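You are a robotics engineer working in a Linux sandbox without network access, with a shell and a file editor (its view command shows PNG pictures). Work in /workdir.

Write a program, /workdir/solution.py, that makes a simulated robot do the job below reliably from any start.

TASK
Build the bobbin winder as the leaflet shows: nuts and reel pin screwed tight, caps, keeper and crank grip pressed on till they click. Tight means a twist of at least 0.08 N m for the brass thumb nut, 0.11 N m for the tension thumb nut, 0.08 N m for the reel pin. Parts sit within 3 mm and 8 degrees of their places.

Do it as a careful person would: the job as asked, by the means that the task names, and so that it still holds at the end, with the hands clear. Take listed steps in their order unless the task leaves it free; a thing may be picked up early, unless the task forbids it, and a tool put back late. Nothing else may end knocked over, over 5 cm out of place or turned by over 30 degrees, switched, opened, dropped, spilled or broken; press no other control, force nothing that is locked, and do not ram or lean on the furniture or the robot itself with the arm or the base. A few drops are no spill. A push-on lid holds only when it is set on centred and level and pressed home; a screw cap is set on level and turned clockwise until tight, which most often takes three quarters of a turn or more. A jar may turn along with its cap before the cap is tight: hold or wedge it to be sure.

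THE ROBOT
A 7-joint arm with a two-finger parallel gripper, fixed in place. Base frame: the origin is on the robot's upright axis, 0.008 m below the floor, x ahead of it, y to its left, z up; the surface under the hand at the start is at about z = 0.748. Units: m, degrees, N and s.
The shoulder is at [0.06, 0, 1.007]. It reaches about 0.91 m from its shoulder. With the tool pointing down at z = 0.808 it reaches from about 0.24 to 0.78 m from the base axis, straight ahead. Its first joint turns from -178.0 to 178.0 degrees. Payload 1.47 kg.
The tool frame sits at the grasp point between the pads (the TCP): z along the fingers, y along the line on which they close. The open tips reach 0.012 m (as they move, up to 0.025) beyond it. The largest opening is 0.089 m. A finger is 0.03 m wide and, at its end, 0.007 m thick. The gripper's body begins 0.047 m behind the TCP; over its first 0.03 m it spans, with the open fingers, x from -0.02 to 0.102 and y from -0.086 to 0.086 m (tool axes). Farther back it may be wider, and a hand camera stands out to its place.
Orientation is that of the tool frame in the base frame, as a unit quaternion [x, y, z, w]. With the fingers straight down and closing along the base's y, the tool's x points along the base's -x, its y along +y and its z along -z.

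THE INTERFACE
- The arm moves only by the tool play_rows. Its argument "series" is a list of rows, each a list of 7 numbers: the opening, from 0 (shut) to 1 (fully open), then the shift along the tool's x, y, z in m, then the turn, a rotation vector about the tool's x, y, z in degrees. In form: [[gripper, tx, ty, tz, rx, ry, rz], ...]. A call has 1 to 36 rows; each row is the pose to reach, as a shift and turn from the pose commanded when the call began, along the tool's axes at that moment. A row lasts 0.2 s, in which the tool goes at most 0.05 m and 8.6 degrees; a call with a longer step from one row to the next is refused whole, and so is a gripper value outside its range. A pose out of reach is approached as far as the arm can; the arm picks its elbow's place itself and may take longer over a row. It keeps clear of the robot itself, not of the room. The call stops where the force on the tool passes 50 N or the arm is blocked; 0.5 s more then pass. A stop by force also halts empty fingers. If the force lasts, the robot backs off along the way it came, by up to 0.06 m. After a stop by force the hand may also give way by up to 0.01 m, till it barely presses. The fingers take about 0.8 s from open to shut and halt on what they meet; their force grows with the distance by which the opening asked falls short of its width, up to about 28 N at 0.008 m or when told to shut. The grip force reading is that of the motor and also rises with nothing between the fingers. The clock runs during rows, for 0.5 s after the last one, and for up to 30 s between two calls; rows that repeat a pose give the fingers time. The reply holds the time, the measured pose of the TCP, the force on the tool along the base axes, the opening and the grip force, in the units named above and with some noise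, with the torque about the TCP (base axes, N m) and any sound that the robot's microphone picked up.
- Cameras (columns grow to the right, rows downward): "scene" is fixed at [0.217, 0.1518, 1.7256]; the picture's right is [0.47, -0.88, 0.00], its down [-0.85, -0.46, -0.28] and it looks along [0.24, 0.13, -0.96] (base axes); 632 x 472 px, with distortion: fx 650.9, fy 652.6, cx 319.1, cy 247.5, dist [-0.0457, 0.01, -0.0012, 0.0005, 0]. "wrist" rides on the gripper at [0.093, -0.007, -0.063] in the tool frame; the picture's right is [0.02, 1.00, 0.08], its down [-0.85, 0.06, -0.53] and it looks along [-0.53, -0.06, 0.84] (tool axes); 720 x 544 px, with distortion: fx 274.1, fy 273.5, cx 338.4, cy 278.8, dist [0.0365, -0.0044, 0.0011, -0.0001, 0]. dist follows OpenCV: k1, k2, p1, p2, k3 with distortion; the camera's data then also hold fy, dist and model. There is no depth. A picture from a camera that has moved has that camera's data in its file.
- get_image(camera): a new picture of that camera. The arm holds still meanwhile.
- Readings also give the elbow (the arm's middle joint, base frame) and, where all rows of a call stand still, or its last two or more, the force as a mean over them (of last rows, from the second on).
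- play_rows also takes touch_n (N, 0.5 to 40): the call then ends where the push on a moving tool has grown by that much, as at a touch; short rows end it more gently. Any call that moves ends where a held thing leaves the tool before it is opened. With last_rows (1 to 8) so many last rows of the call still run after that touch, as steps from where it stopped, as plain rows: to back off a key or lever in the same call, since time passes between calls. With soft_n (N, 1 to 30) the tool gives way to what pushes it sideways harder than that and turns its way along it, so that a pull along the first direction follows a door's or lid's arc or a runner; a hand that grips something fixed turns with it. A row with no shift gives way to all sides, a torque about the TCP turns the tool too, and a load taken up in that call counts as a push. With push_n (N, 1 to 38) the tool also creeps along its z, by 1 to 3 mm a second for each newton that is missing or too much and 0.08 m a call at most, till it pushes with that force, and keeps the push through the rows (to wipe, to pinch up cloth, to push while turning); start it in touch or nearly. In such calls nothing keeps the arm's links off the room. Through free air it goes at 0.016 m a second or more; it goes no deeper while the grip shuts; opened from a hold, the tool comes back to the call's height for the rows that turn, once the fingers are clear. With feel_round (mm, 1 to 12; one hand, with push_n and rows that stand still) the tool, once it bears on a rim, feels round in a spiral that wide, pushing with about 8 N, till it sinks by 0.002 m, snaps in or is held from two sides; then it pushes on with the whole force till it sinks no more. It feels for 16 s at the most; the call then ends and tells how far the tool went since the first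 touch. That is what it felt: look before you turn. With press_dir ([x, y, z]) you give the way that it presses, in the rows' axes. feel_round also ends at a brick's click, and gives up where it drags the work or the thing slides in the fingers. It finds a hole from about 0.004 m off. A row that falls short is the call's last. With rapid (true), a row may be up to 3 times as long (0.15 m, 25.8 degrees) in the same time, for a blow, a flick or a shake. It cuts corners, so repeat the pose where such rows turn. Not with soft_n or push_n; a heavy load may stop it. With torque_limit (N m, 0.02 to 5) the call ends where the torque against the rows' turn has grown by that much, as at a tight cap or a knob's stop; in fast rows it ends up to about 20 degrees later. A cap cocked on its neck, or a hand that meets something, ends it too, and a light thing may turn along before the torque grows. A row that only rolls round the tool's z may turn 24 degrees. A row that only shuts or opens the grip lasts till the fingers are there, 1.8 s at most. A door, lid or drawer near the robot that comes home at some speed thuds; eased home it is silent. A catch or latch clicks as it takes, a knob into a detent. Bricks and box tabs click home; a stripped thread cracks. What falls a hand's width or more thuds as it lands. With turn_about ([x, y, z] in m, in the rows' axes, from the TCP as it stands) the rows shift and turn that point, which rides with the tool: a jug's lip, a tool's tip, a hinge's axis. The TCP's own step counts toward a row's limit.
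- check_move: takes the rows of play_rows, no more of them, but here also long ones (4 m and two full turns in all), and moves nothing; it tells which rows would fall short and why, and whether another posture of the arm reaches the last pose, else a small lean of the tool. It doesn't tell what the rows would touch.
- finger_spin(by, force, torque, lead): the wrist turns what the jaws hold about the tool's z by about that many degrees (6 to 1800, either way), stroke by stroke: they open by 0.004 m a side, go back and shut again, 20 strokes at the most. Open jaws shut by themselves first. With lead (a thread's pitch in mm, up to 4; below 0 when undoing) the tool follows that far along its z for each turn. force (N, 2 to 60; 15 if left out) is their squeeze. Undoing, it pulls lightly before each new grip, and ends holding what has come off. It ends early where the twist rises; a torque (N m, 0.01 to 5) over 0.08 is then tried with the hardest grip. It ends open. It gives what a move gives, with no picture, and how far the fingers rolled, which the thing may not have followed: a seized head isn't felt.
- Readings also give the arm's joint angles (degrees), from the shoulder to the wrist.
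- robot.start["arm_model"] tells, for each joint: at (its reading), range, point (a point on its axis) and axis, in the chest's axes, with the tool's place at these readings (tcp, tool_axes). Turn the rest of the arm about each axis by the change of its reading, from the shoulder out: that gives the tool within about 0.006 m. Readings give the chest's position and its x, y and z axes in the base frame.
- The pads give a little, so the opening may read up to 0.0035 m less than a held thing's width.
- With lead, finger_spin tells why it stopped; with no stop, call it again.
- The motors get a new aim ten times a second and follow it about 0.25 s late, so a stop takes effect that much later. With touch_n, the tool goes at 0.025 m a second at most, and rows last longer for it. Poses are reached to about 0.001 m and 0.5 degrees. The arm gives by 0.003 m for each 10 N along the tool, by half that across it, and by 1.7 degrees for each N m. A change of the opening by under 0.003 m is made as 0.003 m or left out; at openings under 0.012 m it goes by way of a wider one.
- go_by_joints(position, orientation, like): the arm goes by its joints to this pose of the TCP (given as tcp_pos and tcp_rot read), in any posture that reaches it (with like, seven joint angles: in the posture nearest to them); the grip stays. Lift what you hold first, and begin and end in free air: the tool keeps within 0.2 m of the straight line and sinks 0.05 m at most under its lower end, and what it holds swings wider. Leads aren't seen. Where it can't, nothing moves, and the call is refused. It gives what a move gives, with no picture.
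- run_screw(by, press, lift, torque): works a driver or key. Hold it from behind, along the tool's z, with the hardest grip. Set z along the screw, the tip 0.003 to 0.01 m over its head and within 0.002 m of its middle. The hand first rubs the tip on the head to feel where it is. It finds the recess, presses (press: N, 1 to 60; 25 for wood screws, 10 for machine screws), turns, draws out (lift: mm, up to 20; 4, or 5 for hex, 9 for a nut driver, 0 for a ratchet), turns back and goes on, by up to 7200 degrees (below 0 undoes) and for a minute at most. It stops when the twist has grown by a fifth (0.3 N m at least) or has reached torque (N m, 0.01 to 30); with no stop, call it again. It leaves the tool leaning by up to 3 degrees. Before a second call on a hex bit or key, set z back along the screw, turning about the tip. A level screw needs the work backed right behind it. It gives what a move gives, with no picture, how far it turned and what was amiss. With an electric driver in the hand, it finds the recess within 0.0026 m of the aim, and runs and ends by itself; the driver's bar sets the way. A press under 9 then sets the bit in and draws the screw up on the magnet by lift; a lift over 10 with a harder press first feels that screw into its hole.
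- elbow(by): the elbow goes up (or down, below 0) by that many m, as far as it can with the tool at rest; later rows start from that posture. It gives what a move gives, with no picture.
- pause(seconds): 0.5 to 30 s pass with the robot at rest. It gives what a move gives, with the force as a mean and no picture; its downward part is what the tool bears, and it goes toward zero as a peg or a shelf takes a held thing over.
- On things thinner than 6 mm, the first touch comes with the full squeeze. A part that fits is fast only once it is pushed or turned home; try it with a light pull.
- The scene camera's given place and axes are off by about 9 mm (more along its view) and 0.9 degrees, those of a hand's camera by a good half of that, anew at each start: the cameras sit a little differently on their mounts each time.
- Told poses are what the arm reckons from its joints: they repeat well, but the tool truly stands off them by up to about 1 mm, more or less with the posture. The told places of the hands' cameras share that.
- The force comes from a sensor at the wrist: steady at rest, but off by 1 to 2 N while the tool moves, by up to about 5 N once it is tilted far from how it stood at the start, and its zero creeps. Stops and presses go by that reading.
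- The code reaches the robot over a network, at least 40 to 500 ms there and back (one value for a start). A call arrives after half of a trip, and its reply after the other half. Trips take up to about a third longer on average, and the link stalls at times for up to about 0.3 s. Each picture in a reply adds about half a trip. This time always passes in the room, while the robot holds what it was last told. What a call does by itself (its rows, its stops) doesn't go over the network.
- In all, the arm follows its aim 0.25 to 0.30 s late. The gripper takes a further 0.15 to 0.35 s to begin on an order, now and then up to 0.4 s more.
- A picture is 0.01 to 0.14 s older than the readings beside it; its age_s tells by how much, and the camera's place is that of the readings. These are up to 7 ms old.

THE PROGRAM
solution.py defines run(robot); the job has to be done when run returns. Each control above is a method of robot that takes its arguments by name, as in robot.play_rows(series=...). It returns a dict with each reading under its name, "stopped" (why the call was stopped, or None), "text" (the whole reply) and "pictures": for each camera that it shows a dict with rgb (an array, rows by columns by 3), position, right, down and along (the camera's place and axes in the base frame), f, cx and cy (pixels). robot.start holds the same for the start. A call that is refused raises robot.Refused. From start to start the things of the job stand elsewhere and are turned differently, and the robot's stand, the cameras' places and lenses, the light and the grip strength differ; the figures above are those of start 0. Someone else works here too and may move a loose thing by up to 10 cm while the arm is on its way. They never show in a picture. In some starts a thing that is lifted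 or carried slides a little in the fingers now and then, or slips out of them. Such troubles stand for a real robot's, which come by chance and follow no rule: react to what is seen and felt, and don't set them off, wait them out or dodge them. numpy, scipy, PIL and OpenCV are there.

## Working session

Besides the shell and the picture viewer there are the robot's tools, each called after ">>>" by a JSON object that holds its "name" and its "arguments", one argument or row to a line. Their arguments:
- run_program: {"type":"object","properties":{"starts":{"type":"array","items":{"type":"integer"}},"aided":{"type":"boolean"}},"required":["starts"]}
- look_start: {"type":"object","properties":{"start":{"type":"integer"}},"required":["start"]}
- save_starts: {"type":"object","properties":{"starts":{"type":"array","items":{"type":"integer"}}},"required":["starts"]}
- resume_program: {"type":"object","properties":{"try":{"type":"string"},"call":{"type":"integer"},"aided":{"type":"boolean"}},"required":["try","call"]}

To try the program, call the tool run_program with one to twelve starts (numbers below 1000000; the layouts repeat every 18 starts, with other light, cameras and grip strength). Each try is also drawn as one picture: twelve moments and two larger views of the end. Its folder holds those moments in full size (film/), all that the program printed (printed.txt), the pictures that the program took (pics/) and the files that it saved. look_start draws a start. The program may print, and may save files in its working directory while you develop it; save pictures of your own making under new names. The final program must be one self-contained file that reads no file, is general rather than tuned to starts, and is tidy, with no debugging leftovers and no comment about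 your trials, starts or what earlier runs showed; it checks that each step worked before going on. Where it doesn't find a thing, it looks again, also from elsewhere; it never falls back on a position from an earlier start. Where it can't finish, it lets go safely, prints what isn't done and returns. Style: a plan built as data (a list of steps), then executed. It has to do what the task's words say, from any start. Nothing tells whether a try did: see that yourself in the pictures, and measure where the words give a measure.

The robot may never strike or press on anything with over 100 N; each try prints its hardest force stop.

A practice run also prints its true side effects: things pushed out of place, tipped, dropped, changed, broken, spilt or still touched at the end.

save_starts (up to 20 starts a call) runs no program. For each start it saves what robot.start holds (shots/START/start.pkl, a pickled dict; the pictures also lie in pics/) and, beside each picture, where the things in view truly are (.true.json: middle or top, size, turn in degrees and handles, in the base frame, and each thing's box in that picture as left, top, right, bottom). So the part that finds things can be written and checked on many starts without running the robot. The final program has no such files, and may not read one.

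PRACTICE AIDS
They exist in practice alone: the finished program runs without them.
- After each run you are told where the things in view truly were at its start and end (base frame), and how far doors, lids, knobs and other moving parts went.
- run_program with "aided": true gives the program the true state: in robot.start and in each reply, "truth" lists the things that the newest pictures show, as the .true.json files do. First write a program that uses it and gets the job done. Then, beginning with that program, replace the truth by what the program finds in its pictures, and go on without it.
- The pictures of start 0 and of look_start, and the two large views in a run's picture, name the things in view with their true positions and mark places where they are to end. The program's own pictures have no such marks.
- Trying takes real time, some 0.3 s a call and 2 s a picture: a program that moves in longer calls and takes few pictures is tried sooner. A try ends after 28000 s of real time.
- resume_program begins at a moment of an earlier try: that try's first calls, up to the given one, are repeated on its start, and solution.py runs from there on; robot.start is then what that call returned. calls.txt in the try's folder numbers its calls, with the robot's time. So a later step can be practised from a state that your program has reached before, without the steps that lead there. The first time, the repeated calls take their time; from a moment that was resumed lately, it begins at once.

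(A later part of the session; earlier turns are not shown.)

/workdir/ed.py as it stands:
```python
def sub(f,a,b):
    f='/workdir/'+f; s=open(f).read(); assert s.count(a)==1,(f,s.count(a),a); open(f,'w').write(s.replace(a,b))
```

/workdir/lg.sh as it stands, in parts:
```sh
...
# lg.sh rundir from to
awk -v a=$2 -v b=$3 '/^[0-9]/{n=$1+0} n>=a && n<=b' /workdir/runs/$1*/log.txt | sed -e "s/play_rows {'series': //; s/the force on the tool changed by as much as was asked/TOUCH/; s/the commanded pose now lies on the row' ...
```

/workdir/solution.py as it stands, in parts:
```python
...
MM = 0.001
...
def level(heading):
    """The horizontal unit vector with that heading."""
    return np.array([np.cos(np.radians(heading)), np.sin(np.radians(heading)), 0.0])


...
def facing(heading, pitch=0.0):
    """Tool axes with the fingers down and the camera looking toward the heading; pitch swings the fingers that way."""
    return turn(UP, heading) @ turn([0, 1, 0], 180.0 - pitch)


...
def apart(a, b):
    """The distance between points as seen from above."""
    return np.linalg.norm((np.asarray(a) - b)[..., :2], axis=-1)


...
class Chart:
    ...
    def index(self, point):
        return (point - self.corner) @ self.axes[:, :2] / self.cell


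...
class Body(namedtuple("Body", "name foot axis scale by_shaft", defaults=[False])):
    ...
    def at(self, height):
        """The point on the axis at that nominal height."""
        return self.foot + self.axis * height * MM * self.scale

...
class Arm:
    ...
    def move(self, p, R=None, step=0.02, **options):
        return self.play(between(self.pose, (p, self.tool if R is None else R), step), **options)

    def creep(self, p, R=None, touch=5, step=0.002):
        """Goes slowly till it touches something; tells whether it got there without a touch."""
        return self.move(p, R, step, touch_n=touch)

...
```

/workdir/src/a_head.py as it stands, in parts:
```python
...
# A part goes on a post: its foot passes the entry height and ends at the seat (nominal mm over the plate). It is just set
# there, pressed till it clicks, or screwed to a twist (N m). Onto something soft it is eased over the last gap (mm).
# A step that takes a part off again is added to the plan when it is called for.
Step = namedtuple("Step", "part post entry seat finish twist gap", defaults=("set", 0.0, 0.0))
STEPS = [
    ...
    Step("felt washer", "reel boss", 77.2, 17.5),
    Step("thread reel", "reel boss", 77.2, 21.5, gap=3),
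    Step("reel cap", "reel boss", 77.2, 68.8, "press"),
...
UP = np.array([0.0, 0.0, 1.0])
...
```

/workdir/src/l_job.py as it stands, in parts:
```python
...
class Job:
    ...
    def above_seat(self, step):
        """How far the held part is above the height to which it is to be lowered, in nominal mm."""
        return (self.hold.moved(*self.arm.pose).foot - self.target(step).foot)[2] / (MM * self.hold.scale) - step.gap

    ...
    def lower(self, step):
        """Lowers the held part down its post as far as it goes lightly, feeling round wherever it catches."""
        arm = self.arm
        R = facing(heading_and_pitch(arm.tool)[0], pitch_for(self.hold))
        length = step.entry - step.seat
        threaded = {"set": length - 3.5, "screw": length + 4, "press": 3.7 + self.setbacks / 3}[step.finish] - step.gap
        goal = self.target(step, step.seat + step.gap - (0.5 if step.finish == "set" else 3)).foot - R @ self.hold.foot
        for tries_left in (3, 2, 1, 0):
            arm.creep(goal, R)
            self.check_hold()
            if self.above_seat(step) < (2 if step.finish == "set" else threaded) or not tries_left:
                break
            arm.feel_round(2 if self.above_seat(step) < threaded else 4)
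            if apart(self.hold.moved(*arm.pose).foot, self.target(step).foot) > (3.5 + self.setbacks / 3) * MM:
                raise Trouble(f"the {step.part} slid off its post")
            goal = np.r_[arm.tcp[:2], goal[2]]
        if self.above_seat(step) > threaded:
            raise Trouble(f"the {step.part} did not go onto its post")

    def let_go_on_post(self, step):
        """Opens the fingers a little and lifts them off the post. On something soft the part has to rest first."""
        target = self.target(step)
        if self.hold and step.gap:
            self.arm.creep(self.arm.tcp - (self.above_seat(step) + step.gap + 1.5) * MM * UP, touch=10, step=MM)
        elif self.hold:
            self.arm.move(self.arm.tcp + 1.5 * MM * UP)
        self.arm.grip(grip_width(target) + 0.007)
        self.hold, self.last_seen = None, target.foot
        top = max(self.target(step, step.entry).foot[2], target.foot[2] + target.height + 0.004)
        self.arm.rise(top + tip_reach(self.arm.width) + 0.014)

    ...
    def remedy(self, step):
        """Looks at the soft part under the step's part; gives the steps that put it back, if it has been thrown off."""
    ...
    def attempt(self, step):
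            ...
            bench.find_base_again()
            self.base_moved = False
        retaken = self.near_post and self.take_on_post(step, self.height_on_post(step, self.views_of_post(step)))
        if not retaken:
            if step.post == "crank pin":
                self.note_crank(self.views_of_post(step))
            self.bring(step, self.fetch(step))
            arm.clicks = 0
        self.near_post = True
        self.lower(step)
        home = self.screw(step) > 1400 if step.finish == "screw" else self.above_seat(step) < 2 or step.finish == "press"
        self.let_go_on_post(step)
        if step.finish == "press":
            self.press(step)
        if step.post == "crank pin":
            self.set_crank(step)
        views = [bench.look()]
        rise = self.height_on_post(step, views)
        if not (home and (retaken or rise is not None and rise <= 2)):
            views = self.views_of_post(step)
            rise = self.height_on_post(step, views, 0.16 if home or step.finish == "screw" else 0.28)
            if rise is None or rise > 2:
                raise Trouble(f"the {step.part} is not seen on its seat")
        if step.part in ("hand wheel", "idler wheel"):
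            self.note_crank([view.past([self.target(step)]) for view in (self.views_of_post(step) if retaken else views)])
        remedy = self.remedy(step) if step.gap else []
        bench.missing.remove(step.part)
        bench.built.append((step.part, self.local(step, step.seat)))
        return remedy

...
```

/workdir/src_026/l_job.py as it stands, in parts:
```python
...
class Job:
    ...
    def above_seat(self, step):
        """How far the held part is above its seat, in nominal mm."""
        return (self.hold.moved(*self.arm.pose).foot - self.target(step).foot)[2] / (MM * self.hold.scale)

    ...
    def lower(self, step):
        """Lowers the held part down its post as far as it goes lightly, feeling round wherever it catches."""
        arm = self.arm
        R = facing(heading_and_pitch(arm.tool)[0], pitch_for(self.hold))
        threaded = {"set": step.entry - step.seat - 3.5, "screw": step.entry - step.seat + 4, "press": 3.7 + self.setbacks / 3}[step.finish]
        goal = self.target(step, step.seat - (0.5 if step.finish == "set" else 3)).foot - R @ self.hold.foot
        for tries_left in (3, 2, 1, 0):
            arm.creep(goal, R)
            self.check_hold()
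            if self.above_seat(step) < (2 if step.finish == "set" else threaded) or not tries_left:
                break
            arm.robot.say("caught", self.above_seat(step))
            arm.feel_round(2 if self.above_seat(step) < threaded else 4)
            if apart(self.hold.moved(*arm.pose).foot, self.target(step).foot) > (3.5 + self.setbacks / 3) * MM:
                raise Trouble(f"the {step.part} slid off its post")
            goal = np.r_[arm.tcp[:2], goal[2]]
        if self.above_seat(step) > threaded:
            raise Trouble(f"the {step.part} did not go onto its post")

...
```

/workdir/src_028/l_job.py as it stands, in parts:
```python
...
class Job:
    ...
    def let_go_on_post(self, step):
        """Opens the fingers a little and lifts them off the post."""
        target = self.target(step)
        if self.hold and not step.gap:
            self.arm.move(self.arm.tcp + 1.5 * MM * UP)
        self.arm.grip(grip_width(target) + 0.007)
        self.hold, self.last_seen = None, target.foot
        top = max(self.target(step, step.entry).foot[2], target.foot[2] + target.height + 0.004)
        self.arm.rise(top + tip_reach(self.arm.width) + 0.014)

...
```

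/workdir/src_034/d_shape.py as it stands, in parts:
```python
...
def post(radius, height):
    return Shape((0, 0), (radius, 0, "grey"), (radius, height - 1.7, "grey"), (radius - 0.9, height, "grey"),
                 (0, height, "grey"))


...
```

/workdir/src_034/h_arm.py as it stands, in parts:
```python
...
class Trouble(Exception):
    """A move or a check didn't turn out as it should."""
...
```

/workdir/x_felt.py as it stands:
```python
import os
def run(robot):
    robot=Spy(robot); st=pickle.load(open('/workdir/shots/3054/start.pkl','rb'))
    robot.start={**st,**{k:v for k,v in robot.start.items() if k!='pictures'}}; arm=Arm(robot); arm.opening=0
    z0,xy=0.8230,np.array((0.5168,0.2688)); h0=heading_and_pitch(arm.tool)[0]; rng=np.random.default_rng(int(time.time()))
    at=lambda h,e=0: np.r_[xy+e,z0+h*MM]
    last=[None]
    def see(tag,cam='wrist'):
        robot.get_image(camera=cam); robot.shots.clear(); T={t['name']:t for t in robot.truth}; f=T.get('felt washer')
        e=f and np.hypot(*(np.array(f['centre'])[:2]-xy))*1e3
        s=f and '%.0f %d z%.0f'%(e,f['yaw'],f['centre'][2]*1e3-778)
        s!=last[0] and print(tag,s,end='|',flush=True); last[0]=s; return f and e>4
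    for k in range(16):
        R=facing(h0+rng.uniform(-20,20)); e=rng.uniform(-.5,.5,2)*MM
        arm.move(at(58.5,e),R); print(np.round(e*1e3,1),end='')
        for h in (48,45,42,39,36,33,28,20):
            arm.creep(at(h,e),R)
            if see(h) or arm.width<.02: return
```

>>> {"name": "resume_program", "arguments": {
  "try": "048_start3054",
  "call": 651,
  "aided": true
}}

```text
start 3054: the program ran to its end; ended at 1423 s after 7 calls; force stops 0; side effects: bw reel is still touched; picture: runs/056_start3054/film.png
truly, at the start (base frame, m): winder base middle [0.449, 0.315, 0.77], turned -44.0 degrees; spacer collar middle [0.328, 0.327, 0.749], turned -120.0 degrees; spacer collar middle [0.311, 0.387, 0.749], turned 159.0 degrees; spacer collar middle [0.26, 0.449, 0.755], turned -155.0 degrees; hand wheel middle [0.433, 0.464, 0.758], turned -46.0 degrees; idler wheel middle [0.244, 0.301, 0.752], turned 57.0 degrees; spindle pulley middle [0.358, 0.24, 0.761], turned 145.0 degrees; bobbin middle [0.473, 0.193, 0.751], turned 149.0 degrees; tension disc middle [0.495, 0.116, 0.759], turned -47.0 degrees; tension disc middle [0.545, 0.075, 0.759], turned -49.0 degrees; tension spring middle [0.568, 0.136, 0.757], turned -24.0 degrees; felt washer middle [0.615, 0.159, 0.76], turned -49.0 degrees; thread reel middle [0.372, 0.166, 0.768], turned -79.0 degrees; brass thumb nut middle [0.174, 0.433, 0.757], turned 110.0 degrees; crank grip middle [0.526, 0.352, 0.752], turned -4.0 degrees; idler cap middle [0.413, 0.242, 0.751], turned 107.0 degrees
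truly, at the end (base frame, m): winder base middle [0.448, 0.315, 0.77], turned -44.0 degrees; hand wheel middle [0.401, 0.361, 0.778], turned -45.0 degrees; idler wheel middle [0.435, 0.327, 0.773], turned 62.0 degrees; spindle pulley middle [0.454, 0.309, 0.781], turned 142.0 degrees; bobbin middle [0.454, 0.309, 0.783], turned -153.0 degrees; tension disc middle [0.468, 0.271, 0.768], turned -30.0 degrees; tension disc middle [0.468, 0.271, 0.77], turned -27.0 degrees; tension spring middle [0.469, 0.27, 0.777], turned -12.0 degrees; felt washer middle [0.519, 0.277, 0.778], turned 56.0 degrees; thread reel middle [0.516, 0.269, 0.844], turned -57.0 degrees; brass thumb nut middle [0.401, 0.361, 0.791], turned 52.0 degrees; crank grip middle [0.417, 0.346, 0.788], turned 120.0 degrees; idler cap middle [0.435, 0.327, 0.785], turned 131.0 degrees; bobbin keeper middle [0.454, 0.309, 0.795], turned -63.0 degrees; tension thumb nut middle [0.469, 0.271, 0.788], turned 134.0 degrees; reel pin middle [0.516, 0.269, 0.796], turned 114.0 degrees
[-0.1  0.2]48 1 47 z0|42 6 30 z1|
```

```bash
cd /workdir; cat runs/056_start3054/log.txt | sed "s/play_rows {'series': //" | cut -c1-170; python3 - <<'EOF'
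s=open('x_felt.py').read()
s=s.replace("(48,45,42,39,36,33,28,20)","(50,48,46,45,44,43,42,41,40,38,35)")
open('x_felt.py','w').write(s)
EOF
cat src/*.py x_log.py x_felt.py > solution.py
```

```text
1 t1418 r1 (3, [0.0, -0.0001, -0.0005, 0.0006, -0.253, 0.4171, -16.8784])} [0.5163, 0.2685, 0.8809] h-28 p-0 F [0.1, -1.4, 0.0] T [0.23, 0.04, 0.0] w 0.03 27.4 J5,18,27
2 t1420 r4 (5, [0.0, -0.0002, 0.0006, 0.0099, -0.1386, -0.084, -0.1228]), 'touch_n': 5} [0.5168, 0.2691, 0.8711] h-28 p0 F [0.6, -1.7, 0.5] T [0.26, 0.09, 0.0] w 0.03 27.
3 PIC 0
4 t1421 r10 (2, [0.0, -0.0, -0.0002, 0.0031, -0.0, -0.0, -0.2341]), 'touch_n': 5} [0.5173, 0.2691, 0.8678] h-27 p0 F [0.4, -1.8, 0.2] T [0.26, 0.08, 0.01] w 0.03 28.3 J5,
5 PIC 0
6 t1423 r16 (2, [0.0, 0.0004, -0.0004, 0.0028, 0.0, -0.0, 0.2383]), 'touch_n': 5} [0.5164, 0.2687, 0.8655] h-27 p0 F [0.6, -1.7, 0.2] T [0.26, 0.09, 0.01] w 0.03 28.2 J5,
7 PIC 0
```

>>> {"name": "resume_program", "arguments": {
  "try": "048_start3054",
  "call": 651,
  "aided": true
}}

```text
start 3054: the program ran to its end; ended at 1447 s after 44 calls; force stops 0; side effects: bw reel is still touched; picture: runs/057_start3054/film.png
truly, at the start (base frame, m): winder base middle [0.449, 0.315, 0.77], turned -44.0 degrees; spacer collar middle [0.328, 0.327, 0.749], turned -120.0 degrees; spacer collar middle [0.311, 0.387, 0.749], turned 159.0 degrees; spacer collar middle [0.26, 0.449, 0.755], turned -155.0 degrees; hand wheel middle [0.433, 0.464, 0.758], turned -46.0 degrees; idler wheel middle [0.244, 0.301, 0.752], turned 57.0 degrees; spindle pulley middle [0.358, 0.24, 0.761], turned 145.0 degrees; bobbin middle [0.473, 0.193, 0.751], turned 149.0 degrees; tension disc middle [0.495, 0.116, 0.759], turned -47.0 degrees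; tension disc middle [0.545, 0.075, 0.759], turned -49.0 degrees; tension spring middle [0.568, 0.136, 0.757], turned -24.0 degrees; felt washer middle [0.615, 0.159, 0.76], turned -49.0 degrees; thread reel middle [0.372, 0.166, 0.768], turned -79.0 degrees; brass thumb nut middle [0.174, 0.433, 0.757], turned 110.0 degrees; crank grip middle [0.526, 0.352, 0.752], turned -4.0 degrees; idler cap middle [0.413, 0.242, 0.751], turned 107.0 degrees
truly, at the end (base frame, m): winder base middle [0.448, 0.315, 0.77], turned -44.0 degrees; hand wheel middle [0.401, 0.361, 0.778], turned -45.0 degrees; idler wheel middle [0.435, 0.327, 0.773], turned 62.0 degrees; spindle pulley middle [0.454, 0.309, 0.781], turned 142.0 degrees; bobbin middle [0.454, 0.309, 0.783], turned -153.0 degrees; tension disc middle [0.468, 0.271, 0.768], turned -30.0 degrees; tension disc middle [0.468, 0.271, 0.77], turned -27.0 degrees; tension spring middle [0.469, 0.27, 0.777], turned -12.0 degrees; felt washer middle [0.511, 0.274, 0.779], turned 33.0 degrees; thread reel middle [0.517, 0.269, 0.84], turned -75.0 degrees; brass thumb nut middle [0.401, 0.361, 0.791], turned 52.0 degrees; crank grip middle [0.417, 0.346, 0.788], turned 120.0 degrees; idler cap middle [0.435, 0.327, 0.785], turned 131.0 degrees; bobbin keeper middle [0.454, 0.309, 0.795], turned -63.0 degrees; tension thumb nut middle [0.469, 0.271, 0.788], turned 134.0 degrees; reel pin middle [0.517, 0.269, 0.796], turned 114.0 degrees
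[-0.2 -0.5]50 1 47 z0|[0.4 0.3]38 6 40 z1|
```

```bash
cd /workdir; cat x_felt.py; grep -v PIC runs/057_start3054/log.txt | sed "s/play_rows {'series': .*5} //" | cut -c1-100
```

```text
import os
def run(robot):
    robot=Spy(robot); st=pickle.load(open('/workdir/shots/3054/start.pkl','rb'))
    robot.start={**st,**{k:v for k,v in robot.start.items() if k!='pictures'}}; arm=Arm(robot); arm.opening=0
    z0,xy=0.8230,np.array((0.5168,0.2688)); h0=heading_and_pitch(arm.tool)[0]; rng=np.random.default_rng(int(time.time()))
    at=lambda h,e=0: np.r_[xy+e,z0+h*MM]
    last=[None]
    def see(tag,cam='wrist'):
        robot.get_image(camera=cam); robot.shots.clear(); T={t['name']:t for t in robot.truth}; f=T.get('felt washer')
        e=f and np.hypot(*(np.array(f['centre'])[:2]-xy))*1e3
        s=f and '%.0f %d z%.0f'%(e,f['yaw'],f['centre'][2]*1e3-778)
        s!=last[0] and print(tag,s,end='|',flush=True); last[0]=s; return f and e>4
    for k in range(16):
        R=facing(h0+rng.uniform(-20,20)); e=rng.uniform(-.5,.5,2)*MM
        arm.move(at(58.5,e),R); print(np.round(e*1e3,1),end='')
        for h in (50,48,46,45,44,43,42,41,40,38,35):
            arm.creep(at(h,e),R)
            if see(h) or arm.width<.02: return
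1 t1418 r1 play_rows {'series': (1, [0.0, -0.0005, -0.0011, 0.0006, -0.198, 0.444, -2.4881])} [0.515
2 t1420 r3 [0.5173, 0.2682, 0.873] h-42 p-0 F [0.6, -1.5, 0.4] T [0.24, 0.1, 0.0] w 0.03 27.8 J6,18,
4 t1421 r10 [0.5163, 0.2691, 0.871] h-42 p0 F [1.3, -1.4, -0.2] T [0.21, 0.13, 0.01] w 0.03 27.5 J7,
6 t1422 r17 [0.5164, 0.2677, 0.869] h-42 p0 F [0.9, -1.5, 0.1] T [0.28, 0.14, 0.01] w 0.03 28.2 J6,1
8 t1424 r23 [0.5168, 0.2678, 0.868] h-42 p0 F [0.4, -0.9, 0.0] T [0.18, 0.08, 0.0] w 0.03 28.0 J6,19
10 t1425 r28 [0.5167, 0.2691, 0.8668] h-42 p0 F [0.9, -1.2, 0.2] T [0.19, 0.14, 0.0] w 0.03 27.6 J7,
12 t1426 r30 [0.5171, 0.2678, 0.867] h-42 p0 F [0.8, -1.4, 0.1] T [0.21, 0.13, 0.0] w 0.03 27.9 J6,1
14 t1428 r34 [0.5161, 0.268, 0.8648] h-42 p0 F [0.8, -1.3, -0.1] T [0.25, 0.07, 0.01] w 0.03 28.0 J6
16 t1429 r39 [0.5169, 0.2692, 0.8635] h-42 p-0 F [0.7, -1.8, 0.2] T [0.27, 0.11, 0.0] w 0.03 27.3 J7
18 t1430 r43 [0.5165, 0.2681, 0.8635] h-42 p-0 F [0.5, -1.6, 0.3] T [0.26, 0.08, 0.01] w 0.03 28.3 J
20 t1431 r45 [0.5167, 0.2684, 0.8601] h-42 p0 F [0.8, -1.1, 0.0] T [0.17, 0.14, 0.0] w 0.03 27.7 J7,
22 t1433 r48 [0.5171, 0.268, 0.8584] h-42 p-0 F [0.7, -1.4, 0.0] T [0.21, 0.12, 0.01] w 0.03 27.7 J7
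24 t1434 r51 play_rows {'series': (2, [0.0, 0.0008, 0.0008, -0.0231, -0.2395, -0.2719, 3.9206])} [0.
25 t1436 r54 [0.5175, 0.2693, 0.8738] h-46 p-0 F [0.4, -1.9, 1.6] T [0.16, 0.16, 0.01] w 0.03 27.8 J
27 t1437 r61 [0.517, 0.2693, 0.8699] h-46 p1 F [0.8, -1.5, 0.3] T [0.22, 0.14, 0.01] w 0.03 28.0 J7,
29 t1438 r63 [0.517, 0.2692, 0.8696] h-46 p-0 F [0.7, -2.1, 0.3] T [0.32, 0.11, 0.0] w 0.03 28.1 J7,
31 t1440 r67 [0.5176, 0.269, 0.8671] h-46 p-0 F [-0.2, -2.0, -0.6] T [0.21, 0.15, 0.01] w 0.03 28.0 
33 t1441 r74 [0.5176, 0.2689, 0.8681] h-46 p0 F [0.7, -1.6, 0.2] T [0.24, 0.16, 0.0] w 0.03 28.0 J7,
35 t1442 r82 [0.5171, 0.2688, 0.8657] h-46 p0 F [0.1, -2.1, 0.1] T [0.2, 0.1, 0.0] w 0.03 28.2 J7,19
37 t1444 r87 [0.5172, 0.2694, 0.8649] h-46 p-0 F [0.5, -1.9, 0.1] T [0.27, 0.08, 0.01] w 0.03 27.5 J
39 t1445 r89 [0.5171, 0.2693, 0.8647] h-46 p0 F [0.9, -1.7, 0.0] T [0.26, 0.14, 0.01] w 0.03 28.3 J7
41 t1446 r92 [0.517, 0.2691, 0.8627] h-46 p0 F [0.8, -1.7, 0.3] T [0.21, 0.14, 0.01] w 0.03 27.5 J7,
43 t1447 r99 [0.5175, 0.2689, 0.8612] h-46 p-0 F [0.3, -1.7, 0.4] T [0.25, 0.06, 0.01] w 0.03 28.2 J
```

```bash
cd /workdir && python3 - <<'EOF'
s=open('x_felt.py').read()
i=s.index("    for k in range(16):")
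s=s[:i]+'''    for k in range(20):
        R=facing(h0+rng.uniform(-20,20)); c=np.array([-.1,-.3])*MM; e=c+1.3*MM*level(rng.uniform(0,360))[:2]
        arm.move(at(58.5,c),R); F=arm.force
        arm.creep(at(48.5,c),R); arm.move(at(48.5,e),R)
        arm.creep(at(33,e),R); print('%.0fN'%apart(arm.force,F),end=' ')
        if see(k) or arm.width<.02: return
'''
open('x_felt.py','w').write(s)
EOF
cat src/*.py x_log.py x_felt.py > solution.py
```

```text
(no output)
```

>>> {"name": "resume_program", "arguments": {
  "try": "048_start3054",
  "call": 651,
  "aided": true
}}

```text
start 3054: the program ran to its end; ended at 1479 s after 50 calls; force stops 0; side effects: bw reel is still touched; picture: runs/058_start3054/film.png
truly, at the start (base frame, m): winder base middle [0.449, 0.315, 0.77], turned -44.0 degrees; spacer collar middle [0.328, 0.327, 0.749], turned -120.0 degrees; spacer collar middle [0.311, 0.387, 0.749], turned 159.0 degrees; spacer collar middle [0.26, 0.449, 0.755], turned -155.0 degrees; hand wheel middle [0.433, 0.464, 0.758], turned -46.0 degrees; idler wheel middle [0.244, 0.301, 0.752], turned 57.0 degrees; spindle pulley middle [0.358, 0.24, 0.761], turned 145.0 degrees; bobbin middle [0.473, 0.193, 0.751], turned 149.0 degrees; tension disc middle [0.495, 0.116, 0.759], turned -47.0 degrees; tension disc middle [0.545, 0.075, 0.759], turned -49.0 degrees; tension spring middle [0.568, 0.136, 0.757], turned -24.0 degrees; felt washer middle [0.615, 0.159, 0.76], turned -49.0 degrees; thread reel middle [0.372, 0.166, 0.768], turned -79.0 degrees; brass thumb nut middle [0.174, 0.433, 0.757], turned 110.0 degrees; crank grip middle [0.526, 0.352, 0.752], turned -4.0 degrees; idler cap middle [0.413, 0.242, 0.751], turned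 107.0 degrees
truly, at the end (base frame, m): winder base middle [0.448, 0.314, 0.77], turned -45.0 degrees; hand wheel middle [0.401, 0.36, 0.778], turned -45.0 degrees; idler wheel middle [0.435, 0.326, 0.773], turned 62.0 degrees; spindle pulley middle [0.454, 0.308, 0.781], turned 142.0 degrees; bobbin middle [0.454, 0.308, 0.783], turned -153.0 degrees; tension disc middle [0.467, 0.27, 0.768], turned -31.0 degrees; tension disc middle [0.468, 0.27, 0.77], turned -28.0 degrees; tension spring middle [0.468, 0.269, 0.777], turned -13.0 degrees; felt washer middle [0.543, 0.279, 0.757], turned 1.0 degrees; thread reel middle [0.516, 0.268, 0.853], turned -63.0 degrees; brass thumb nut middle [0.401, 0.36, 0.791], turned 51.0 degrees; crank grip middle [0.417, 0.345, 0.788], turned 119.0 degrees; idler cap middle [0.435, 0.326, 0.785], turned 130.0 degrees; bobbin keeper middle [0.454, 0.308, 0.795], turned -64.0 degrees; tension thumb nut middle [0.468, 0.27, 0.788], turned 133.0 degrees; reel pin middle [0.516, 0.267, 0.796], turned 113.0 degrees
2N 0 1 47 z0|1N 3N 2N 3 3 46 z0|0N 1N 0N 0N 0N 8 2 48 z0|2N 9 28 1 z-21|
```

```bash
cd /workdir; python3 - <<'EOF'
s=open('x_felt.py').read()
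i=s.index("    for k in range(20):")
s=s[:i]+'''    for k in range(120):
        R=facing(h0+rng.uniform(-20,20)); e=rng.uniform(-.5,.5,2)*MM
        arm.move(at(56,e),R)
        if k%4==0 and see(k) or arm.width<.02: return
        if not arm.creep(at(49,e),R): print('s',end=''); continue
        if not arm.move(at(8,e),R,step=.05): print('STOP',arm.stopped); return
'''
open('x_felt.py','w').write(s)
EOF
cat src/*.py x_log.py x_felt.py > solution.py
```

```text
(no output)
```

>>> {"name": "resume_program", "arguments": {
  "try": "048_start3054",
  "call": 651,
  "aided": true
}}

```text
start 3054: the program ran to its end; ended at 1566 s after 124 calls; force stops 1, the hardest at 52 N; side effects: bw reel is still touched; picture: runs/059_start3054/film.png
truly, at the start (base frame, m): winder base middle [0.449, 0.315, 0.77], turned -44.0 degrees; spacer collar middle [0.328, 0.327, 0.749], turned -120.0 degrees; spacer collar middle [0.311, 0.387, 0.749], turned 159.0 degrees; spacer collar middle [0.26, 0.449, 0.755], turned -155.0 degrees; hand wheel middle [0.433, 0.464, 0.758], turned -46.0 degrees; idler wheel middle [0.244, 0.301, 0.752], turned 57.0 degrees; spindle pulley middle [0.358, 0.24, 0.761], turned 145.0 degrees; bobbin middle [0.473, 0.193, 0.751], turned 149.0 degrees; tension disc middle [0.495, 0.116, 0.759], turned -47.0 degrees; tension disc middle [0.545, 0.075, 0.759], turned -49.0 degrees; tension spring middle [0.568, 0.136, 0.757], turned -24.0 degrees; felt washer middle [0.615, 0.159, 0.76], turned -49.0 degrees; thread reel middle [0.372, 0.166, 0.768], turned -79.0 degrees; brass thumb nut middle [0.174, 0.433, 0.757], turned 110.0 degrees; crank grip middle [0.526, 0.352, 0.752], turned -4.0 degrees; idler cap middle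 [0.413, 0.242, 0.751], turned 107.0 degrees
truly, at the end (base frame, m): winder base middle [0.448, 0.315, 0.77], turned -44.0 degrees; hand wheel middle [0.401, 0.361, 0.778], turned -45.0 degrees; idler wheel middle [0.435, 0.327, 0.773], turned 62.0 degrees; spindle pulley middle [0.454, 0.309, 0.781], turned 142.0 degrees; bobbin middle [0.454, 0.309, 0.783], turned -153.0 degrees; tension disc middle [0.468, 0.271, 0.768], turned -30.0 degrees; tension disc middle [0.468, 0.271, 0.77], turned -27.0 degrees; tension spring middle [0.469, 0.27, 0.777], turned -12.0 degrees; felt washer middle [0.516, 0.269, 0.778], turned 47.0 degrees; thread reel middle [0.522, 0.273, 0.854], turned -95.0 degrees; brass thumb nut middle [0.401, 0.361, 0.791], turned 52.0 degrees; crank grip middle [0.416, 0.345, 0.788], turned 120.0 degrees; idler cap middle [0.435, 0.327, 0.785], turned 131.0 degrees; bobbin keeper middle [0.454, 0.309, 0.795], turned -63.0 degrees; tension thumb nut middle [0.468, 0.271, 0.788], turned 134.0 degrees; reel pin middle [0.516, 0.269, 0.796], turned 114.0 degrees
0 1 47 z0|STOP stopped in row 1: the force on the tool passed its limit at 52 N (the readings are from after the stop); the commanded pose is now the measured one
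```

```bash
cd /workdir; grep -v PIC runs/059_start3054/log.txt | tail -9 | sed "s/play_rows {'series': //" | cut -c1-180; echo; grep touch_n runs/059_start3054/log.txt | sed "s/.*5} //" | awk '{print $3,$9}' | tr -d '],' | tr '\n' ';'
```

```text
115 t1555 r388 (3, [0.0, -0.0003, -0.0003, -0.0472, 0.3615, 0.0282, 2.9934])} [0.5158, 0.2698, 0.8784] h-28 p-0 F [0.5, -1.0, -0.1] T [0.15, 0.09, 0.0] w 0.0296 28.2 J2,19,31
116 t1556 r391 (4, [0.0, -0.0013, -0.0009, 0.0064, -0.5278, -0.2229, 0.2959]), 'touch_n': 5} [0.5171, 0.2679, 0.8725] h-28 p-0 F [0.3, -0.2, 1.4] T [0.17, 0.08, 0.01] w 0.0296 28.4
117 t1558 r396 (1, [0.0, 0.0006, -0.0, 0.0415, 0.1947, -0.1666, -0.1765])} [0.5167, 0.2679, 0.8305] h-28 p0 F [0.2, -0.4, 0.5] T [0.2, 0.06, 0.01] w 0.0296 27.8 J3,23,29
118 t1559 r403 (4, [0.0, 0.0005, 0.0009, -0.0485, 0.1113, 0.2033, 29.4027])} [0.5158, 0.2685, 0.8793] h-57 p0 F [0.3, -1.1, 0.0] T [0.17, 0.06, 0.0] w 0.0296 27.8 J6,18,26
120 t1561 r406 (4, [0.0, 0.0, 0.0009, 0.0073, 0.0, -0.0, 0.034]), 'touch_n': 5} [0.517, 0.2691, 0.8725] h-57 p0 F [-0.6, -2.3, 2.2] T [0.2, 0.08, 0.01] w 0.0296 28.0 J6,19,26
121 t1562 r411 (1, [0.0, 0.0002, -0.0005, 0.0415, 0.055, 0.1005, 0.1896])} [0.5163, 0.2693, 0.8304] h-57 p0 F [0.7, -1.6, 0.1] T [0.2, 0.08, 0.01] w 0.0296 28.3 J7,23,24
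122 t1563 r416 (3, [0.0, -0.0006, 0.0008, -0.0486, 0.0588, 0.0984, 4.5081])} [0.5177, 0.2691, 0.8791] h-62 p-0 F [0.7, -0.9, 0.0] T [0.14, 0.11, 0.01] w 0.0296 27.4 J6,18,25
123 t1564 r419 (4, [0.0, 0.0004, -0.0003, 0.0071, -0.2746, -0.2362, -0.3661]), 'touch_n': 5} [0.5178, 0.2693, 0.8742] h-62 p0 F [0.6, -1.3, 2.9] T [0.17, 0.01, 0.01] w 0.0296 27.6 
124 t1566 r423 (1, [0.0, 0.0003, -0.0008, 0.0432, 0.4127, 0.0203, 0.1448])} [0.522, 0.2732, 0.8717] h-61 p0 F [0.1, -0.9, -0.2] T [0.15, 0.03, 0.0] w 0.0296 28.2 J7,20,25 stops so 

0.872 0.3;0.8707 -0.3;0.8722 0.2;0.8721 0.0;0.8726 0.4;0.8719 0.3;0.8735 2.7;0.8715 0.2;0.8724 -0.1;0.8724 0.3;0.8723 0.5;0.8712 0.2;0.8709 0.1;0.8713 0.4;0.8724 0.0;0.8727 0.5;0.872 0.2;0.8719 0.7;0.8725 0.5;0.8716 -0.1;0.8723 0.4;0.872 0.3;0.8712 0.0;0.8711 -0.2;0.8715 0.2;0.8716 0.1;0.8716 -0.3;0.8712 0.2;0.8707 -0.6;0.872 0.1;0.8716 0.4;0.8711 0.0;0.872 0.2;0.8719 0.1;0.8715 0.2;0.8725 1.4;0.8725 2.2;0.8742 2.9;
```

```bash
cd /workdir; cp -r src src_048; python3 - <<'EOF'
from ed import sub
sub('src/a_head.py','''# there, pressed till it clicks, or screwed to a twist (N m). Onto something soft it is eased over the last gap (mm).
# A step that takes a part off again is added to the plan when it is called for.
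Step = namedtuple("Step", "part post entry seat finish twist gap", defaults=("set", 0.0, 0.0))''','''# there, pressed till it clicks, or screwed to a twist (N m). A step that takes a part off again is added when it is called for.
Step = namedtuple("Step", "part post entry seat finish twist", defaults=("set", 0.0))''')
sub('src/a_head.py',', 21.5, gap=3)',', 21.5)')
sub('src/l_job.py','''"""How far the held part is above the height to which it is to be lowered, in nominal mm."""''','''"""How far the held part is above its seat, in nominal mm."""''')
sub('src/l_job.py',' / (MM * self.hold.scale) - step.gap',' / (MM * self.hold.scale)')
sub('src/l_job.py','[step.finish] - step.gap','[step.finish]')
sub('src/l_job.py','step.seat + step.gap - (0.5','step.seat - (0.5')
sub('src/l_job.py','''            goal = np.r_[arm.tcp[:2], goal[2]]
        if self.above_seat(step) > threaded:
            raise Trouble(f"the {step.part} did not go onto its post")
''','''            goal = np.r_[arm.tcp[:2], min(goal[2], arm.tcp[2])]
        if self.above_seat(step) > threaded:
            raise Trouble(f"the {step.part} did not go onto its post")

    def run_down(self, step):
        """Starts the held reel on its pin. If it runs free, it goes on down in one stroke, so as not to rattle the pin."""
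        arm, rest = self.arm, self.arm.force[2]
        self.lower(step._replace(seat=step.entry - 5.5))
        stroke = (self.above_seat(step) - 8) * self.hold.scale * MM
        if stroke > 0 and arm.force[2] < rest + 2 and not arm.stopped and not arm.move(arm.tcp - stroke * UP, step=0.05):
            raise Trouble(f"the {step.part} caught on its pin")
''')
sub('src/l_job.py','''"""Opens the fingers a little and lifts them off the post. On something soft the part has to rest first."""
        target = self.target(step)
        if self.hold and step.gap:
            self.arm.creep(self.arm.tcp - (self.above_seat(step) + step.gap + 1.5) * MM * UP, touch=10, step=MM)
        elif self.hold:''','''"""Opens the fingers a little and lifts them off the post."""
        target = self.target(step)
        if self.hold:''')
sub('src/l_job.py','''        self.near_post = True
        self.lower(step)
''','''        self.near_post = True
        if step.part == "thread reel" and not retaken:
            self.run_down(step)
        self.lower(step)
''')
sub('src/l_job.py','self.remedy(step) if step.gap else []','self.remedy(step) if step.part == "thread reel" else []')
EOF
grep -n "gap" src/*.py; awk 'length>128' src/*.py; cat x_res.py x_run.py; for f in runs/0{28,29,34,48}_*/log.txt; do awk '/^# .*thread reel/{on=1} /^# .*reel cap/{on=0} on&&/feel_round/{n++} END{printf "%d ",n}' $f; done
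```

```text
src/d_shape.py:26:        gap = (self.normals * self.corners[:-1]).sum(1) - upward * p[..., 2]
src/d_shape.py:29:        b = outward ** 2 * (p * v)[..., :2].sum(-1) + gap * slope
src/d_shape.py:30:        c = outward ** 2 * (p[..., :2] ** 2).sum(-1) - gap ** 2
src/f_table.py:20:        gaps = np.stack([np.maximum(front, deep - self.DEPTH), beyond, high - self.HEIGHT])
src/f_table.py:21:        return np.linalg.norm(np.maximum(gaps, 0), axis=0) + np.minimum(gaps.max(0), 0)
src/g_find.py:150:        gap = np.clip(0, *((points[:, 2] - self.ground(points, margin)).min() for margin in (4 * MM, -5 * MM)))
src/g_find.py:151:        return sighting._replace(score=sighting.score * (0.4 + 0.6 * free * ramp(abs(gap), 3.5 * MM, 2 * MM)))
src/i_space.py:12:    gaps = np.abs(points[..., None, :] - boxes.mean(1)) - (boxes[:, 1] - boxes[:, 0]) / 2
src/i_space.py:13:    return (np.linalg.norm(np.maximum(gaps, 0), axis=-1) + np.minimum(gaps.max(-1), 0)).min((-1, -2), initial=1.0)
src/i_space.py:60:        gaps = [(lowest[..., 2] - self.ground(lowest)).min(1), self.from_tall_things(outline).min(1)]
src/i_space.py:62:        gaps.append([box_distances((self.points[((self.points > a) & (self.points < b)).all(1)] - at) @ axes, boxes)
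src/i_space.py:64:        return np.min(gaps, 0)
src/k_grasp.py:109:    by_an_edge = sum((corners[..., 2] < space.ground(corners, gap)).any(-1) for gap in (2.5 * MM, 5 * MM))
def run(robot):
    """dev: resume at a step"""
    robot=Spy(robot); st=pickle.load(open('/workdir/v/res.pkl','rb')); job=Job.__new__(Job)
    robot.start={**st['start'],**{k:v for k,v in robot.start.items() if k!='pictures'}}; Job.__init__(job,robot); b=job.bench; w=st['w']; JOBS.append(job)
    job.arm.camera=st['camera']
    b.base=Base(*w['base']); b.stands=[Stand(*t) for t in w['stands']]; b.boards=[Board(*t) for t in w['boards']]; b.built=w['built']
    b.mount,b.white,b.missing=w['mount'],w['white'],w['missing']; b.loose=[Body(*t) for t in w['loose']]; b.pedestals=[Body(*t) for t in w['pedestals']]
    steps=STEPS[st['k']:st['end']]
    try:
        exec(st['code'],dict(globals(),job=job,b=b,steps=steps,arm=job.arm))
        while steps: steps[:1]=job.do(steps[0])
        print('done',job.flaws); job.withdraw(STEPS[-1]); b.look()
    finally: robot.dump(states=STATES,**state(b))
_run=run; _do=Job.do; _prep=Job.prepare; STATES=[]; JOBS=[]
def do(job,step):
    r=job.arm.robot; r.say('STEP',step.part); STATES.append(copy.deepcopy(dict(state(job.bench),n=r.n))); return _do(job,step)
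def prep(job):
    JOBS.append(job); _prep(job)
    if job.bench.missing: print('missing',job.bench.missing)
    for x in job.bench.loose: job.arm.robot.say('found',x.name,x.middle*1e3,'tilt %.0f'%x.tilt)
Job.do=do; Job.prepare=prep
def _wrap(name,before=None,after=None):
    f=getattr(Job,name)
    def g(job,*a,**k):
        if before: job.arm.robot.say(*before(job,*a))
        o=f(job,*a,**k)
        if after: job.arm.robot.say(*after(job,o,*a))
        return o
    setattr(Job,name,g)
_wrap('take',before=lambda j,b,g:('take',b.name,0,'[] hold',g.hold.foot*1e3,np.round(heading_and_pitch(g.pose[1]))))
_wrap('shift_on_table',after=lambda j,o,b:('seen',o[:2]*1e3))
_wrap('note_crank',after=lambda j,o,*a:('crank %.1f'%j.crank,))
_wrap('lower',after=lambda j,o,s:('left %.2f'%j.above_seat(s),))
_wrap('screw',after=lambda j,o,s:('total %.0f'%o,))
_wrap('height_on_post',after=lambda j,o,*a:('onpost',o))
_att=Job.attempt
def attempt(job,step):
    try: return _att(job,step)
    except MISHAPS as e: job.arm.robot.say('TROUBLE',e); raise
Job.attempt=attempt
def run(robot):
    robot=Spy(robot)
    try: _run(robot); JOBS[0].bench.look()
    finally: robot.dump(states=STATES,**state(JOBS[0].bench))
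import os
_N=int(''.join(c for c in os.getcwd().split('start')[-1] if c.isdigit()) or 0) if 'start' in os.getcwd() else 0
if 900<=_N<1800:
    _rng=np.random.default_rng(_N); _travel=Job.travel; _drops=set(_rng.choice(19,5,replace=False))|({15} if _N%2 else set())
    def travel(job,space,pose):
        k=len(STATES)-1
        if job.hold and k in _drops:
            _drops.discard(k); job.arm.lift_elbow(); way=space.route(pose,0.0,room_for(job.hold))
            if way:
                job.arm.follow(way[:1+int(len(way)*_rng.uniform(.25,.85))]); job.arm.grip(job.arm.width+.008); job.arm.grip(0)
                job.arm.robot.say('DROPPED',job.hold.name); raise Trouble('the held thing left the tool')
        return _travel(job,space,pose)
    Job.travel=travel
if 1800<=_N<2700:
    _rng=np.random.default_rng(_N); _travel=Job.travel; _drops=set(_rng.choice(19,5,replace=False))|({15} if _N%2 else set())
    def travel(job,space,pose):
        k=len(STATES)-1
        if job.hold and k in _drops:
            _drops.discard(k); b=job.bench
            for spot in b.free_spots(b.base.top,max(job.hold.radius,job.hold.height/2),False):
                P=[]
                for h in _rng.uniform(0,360,4):
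                    R=facing(h,-60); t=job.hold.moved(0,R); P.append((spot-np.r_[t.middle[:2],min(t.hull()[:,2].min(),-.027)-.004],R))
                P=space.pick_of(P,fingers_round(job.hold),least=.004)
                if P and space.route(P,0.0,room_for(job.hold)):
                    _travel(job,space,P); job.arm.grip(job.arm.width+.008); job.arm.rise(job.arm.tcp[2]+.05); job.arm.grip(0)
                    job.arm.robot.say('DROPPED',job.hold.name); raise Trouble('the held thing left the tool')
        return _travel(job,space,pose)
    Job.travel=travel
_rem=Job.remedy; _vop=Job.views_of_post
def vop(job,step): job.lastviews=_vop(job,step); return job.lastviews
def rem(job,step):
    o=_rem(job,step); V=job.lastviews; part,soft=job.target(step),job.target(STEPS[16])
    job.arm.robot.say('remedy',agreement(V,part,np.array([0*UP,soft.foot-part.foot])),'askew %.2f'%max(slide([v.past([part]) for v in V],soft.posed(soft.middle+.01*level(a)),NUDGES).score for a in range(0,360,20))); return o
Job.remedy=rem; Job.views_of_post=vop
0 0 0 0 0 0 0 1 0 1 0 1 0 1 0 0 0 1 0 0 0 0 0 0 0 0 0 0 0 0 1 0 0 0 0 0 0 1 0 0 
```

```bash
cd /workdir; grep -n "run_down" src/*.py; for f in runs/0{28,29,34,48}_*/log.txt; do awk '/^# .*thread reel/{on=1} /^# .*reel cap/{on=0} on&&/feel_round/{print FILENAME; print pp; print p; print} {pp=p; p=$0}' $f | sed "s/play_rows {'series': ([^)]*)//; s/ J[-0-9,]* .*of: \[[^]]*\]//" | cut -c1-210; done
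```

```text
src/l_job.py:330:    def run_down(self, step):
src/l_job.py:518:            self.run_down(step)
runs/028_start3021/log.txt
672 t1640 r2677 , 'touch_n': 5} [0.533, -0.097, 0.874] h-219 p-0 F [-0.3, 0.2, -0.2] T [0.0, 0.0, 0.01] w 0.0313 27.6
673 t1642 r2681 , 'touch_n': 5} [0.5334, -0.0961, 0.8671] h-219 p0 F [-0.4, 0.2, 0.1] T [-0.01, 0.01, 0.01] w 0.0313 27.9 stopped in row 6: the force on the tool changed by as much as was asked; the commanded p
674 t1651 r2715 , 'push_n': 6, 'press_dir': [0.00511005935391963, 0.00242897887848803, 0.9999839935494002], 'feel_round': 4} [0.5319, -0.095, 0.8129] h-219 p0 F [-0.4, 0.3, 0.2] T [0.01, 0.01, 0.01] w 0.0313 27
runs/028_start3023/log.txt
925 t2032 r2843 , 'touch_n': 5} [0.4164, -0.324, 0.8879] h88 p-0 F [-0.9, -1.2, 0.6] T [0.24, -0.21, -0.04] w 0.032 28.2
926 t2034 r2847 , 'touch_n': 5} [0.4164, -0.3241, 0.8802] h88 p-0 F [-1.1, -1.0, 1.0] T [0.24, -0.19, -0.04] w 0.032 27.8 stopped in row 7: the force on the tool changed by as much as was asked; the commanded p
927 t2044 r2875 , 'push_n': 6, 'press_dir': [-0.008427073021967584, 0.002995670476247613, 0.9999600043995163], 'feel_round': 4} [0.4161, -0.3219, 0.8242] h88 p-1 F [-1.1, -1.1, 1.0] T [0.23, -0.23, -0.04] w 0.0
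runs/029_start3025/log.txt
687 t1534 r2128 , 'touch_n': 5} [0.4404, 0.1922, 0.8833] h-141 p-0 F [-0.2, 0.3, 0.4] T [-0.05, -0.04, -0.01] w 0.032 27.7
688 t1536 r2132 , 'touch_n': 5} [0.4403, 0.1917, 0.876] h-141 p-0 F [-0.4, 0.1, 0.3] T [-0.09, -0.01, -0.01] w 0.032 28.2 stopped in row 6: the force on the tool changed by as much as was asked; the commanded p
689 t1552 r2200 , 'push_n': 6, 'press_dir': [-0.003767564115653409, -0.001349276415489053, 0.9999919924248339], 'feel_round': 4} [0.4401, 0.1894, 0.8211] h-140 p-0 F [-0.3, 0.5, 1.1] T [-0.03, -0.04, -0.01] w 0
runs/029_start3027/log.txt
611 t1337 r1888 , 'touch_n': 5} [0.6293, 0.1713, 0.8807] h-222 p-0 F [-0.1, 0.0, -0.9] T [0.01, 0.02, -0.02] w 0.0324 27.9
612 t1340 r1892 , 'touch_n': 5} [0.6288, 0.1719, 0.8723] h-222 p-0 F [-0.4, -0.5, -0.9] T [0.06, 0.03, -0.02] w 0.0324 27.8 stopped in row 7: the force on the tool changed by as much as was asked; the commanded
613 t1352 r1943 , 'push_n': 6, 'press_dir': [-0.005597026105472583, 0.0021513194559578766, 0.9999820224000897], 'feel_round': 4} [0.6277, 0.1692, 0.8173] h-222 p-0 F [-0.4, -0.4, 0.5] T [-0.09, 0.07, -0.02] w 0
runs/029_start3031/log.txt
615 t1421 r1973 , 'touch_n': 5} [0.5123, 0.1145, 0.8965] h-261 p20 F [-1.1, -2.1, -0.7] T [0.32, -0.18, -0.1] w 0.0327 28.3
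616 t1423 r1977 , 'touch_n': 5} [0.5128, 0.1141, 0.8907] h-261 p20 F [-1.4, -2.2, -0.2] T [0.3, -0.17, -0.1] w 0.0327 27.7 stopped in row 6: the force on the tool changed by as much as was asked; the commanded 
617 t1432 r2009 , 'push_n': 6, 'press_dir': [0.3355683898295766, -0.00017995087341152183, 0.9420158296784978], 'feel_round': 4} [0.5122, 0.1171, 0.833] h-260 p20 F [-1.5, -2.4, 0.1] T [0.34, -0.14, -0.09] w 0.0
runs/048_start3050/log.txt
754 t1717 r2796 , 'touch_n': 5} [0.3291, -0.1639, 0.8894] h-197 p-0 F [-1.7, 0.0, 0.3] T [0.01, -0.27, 0.01] w 0.0319 28.2
755 t1718 r2799 , 'touch_n': 5} [0.3293, -0.1644, 0.883] h-197 p-0 F [-2.0, 0.3, 0.6] T [-0.04, -0.22, 0.0] w 0.0319 27.5 stopped in row 6: the force on the tool changed by as much as was asked; the commanded p
756 t1728 r2836 , 'push_n': 6, 'press_dir': [-0.003955885279326901, 0.0005919828324978578, 0.9999920002319935], 'feel_round': 4} [0.3276, -0.1632, 0.8265] h-197 p-0 F [-1.6, 0.7, 1.0] T [-0.06, -0.22, 0.01] w 0
runs/048_start3060/log.txt
698 t1429 r2494 , 'touch_n': 5} [0.5512, 0.2534, 0.8951] h-214 p0 F [-0.4, -0.4, 0.3] T [0.04, -0.08, 0.0] w 0.0329 28.2
699 t1431 r2498 , 'touch_n': 5} [0.5515, 0.2536, 0.8864] h-214 p0 F [-0.9, -0.7, 0.5] T [0.03, -0.06, 0.0] w 0.0329 27.9 stopped in row 7: the force on the tool changed by as much as was asked; the commanded po
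700 t1441 r2549 , 'push_n': 6, 'press_dir': [0.0024995928920449615, 0.0013207281388023337, 0.9999960038482942], 'feel_round': 4} [0.5497, 0.2503, 0.8308] h-215 p-0 F [-1.9, -3.5, 3.0] T [-0.13, -0.02, 0.0] w 0.
```

```bash
cd /workdir && cat src/*.py > solution.py && python3 -c "import ast;ast.parse(open('solution.py').read());import solution" && (python3 -m pyflakes solution.py 2>&1 | head -5); cp solution.py sol_060.py
```

```text
python3.13: No module named pyflakes
```

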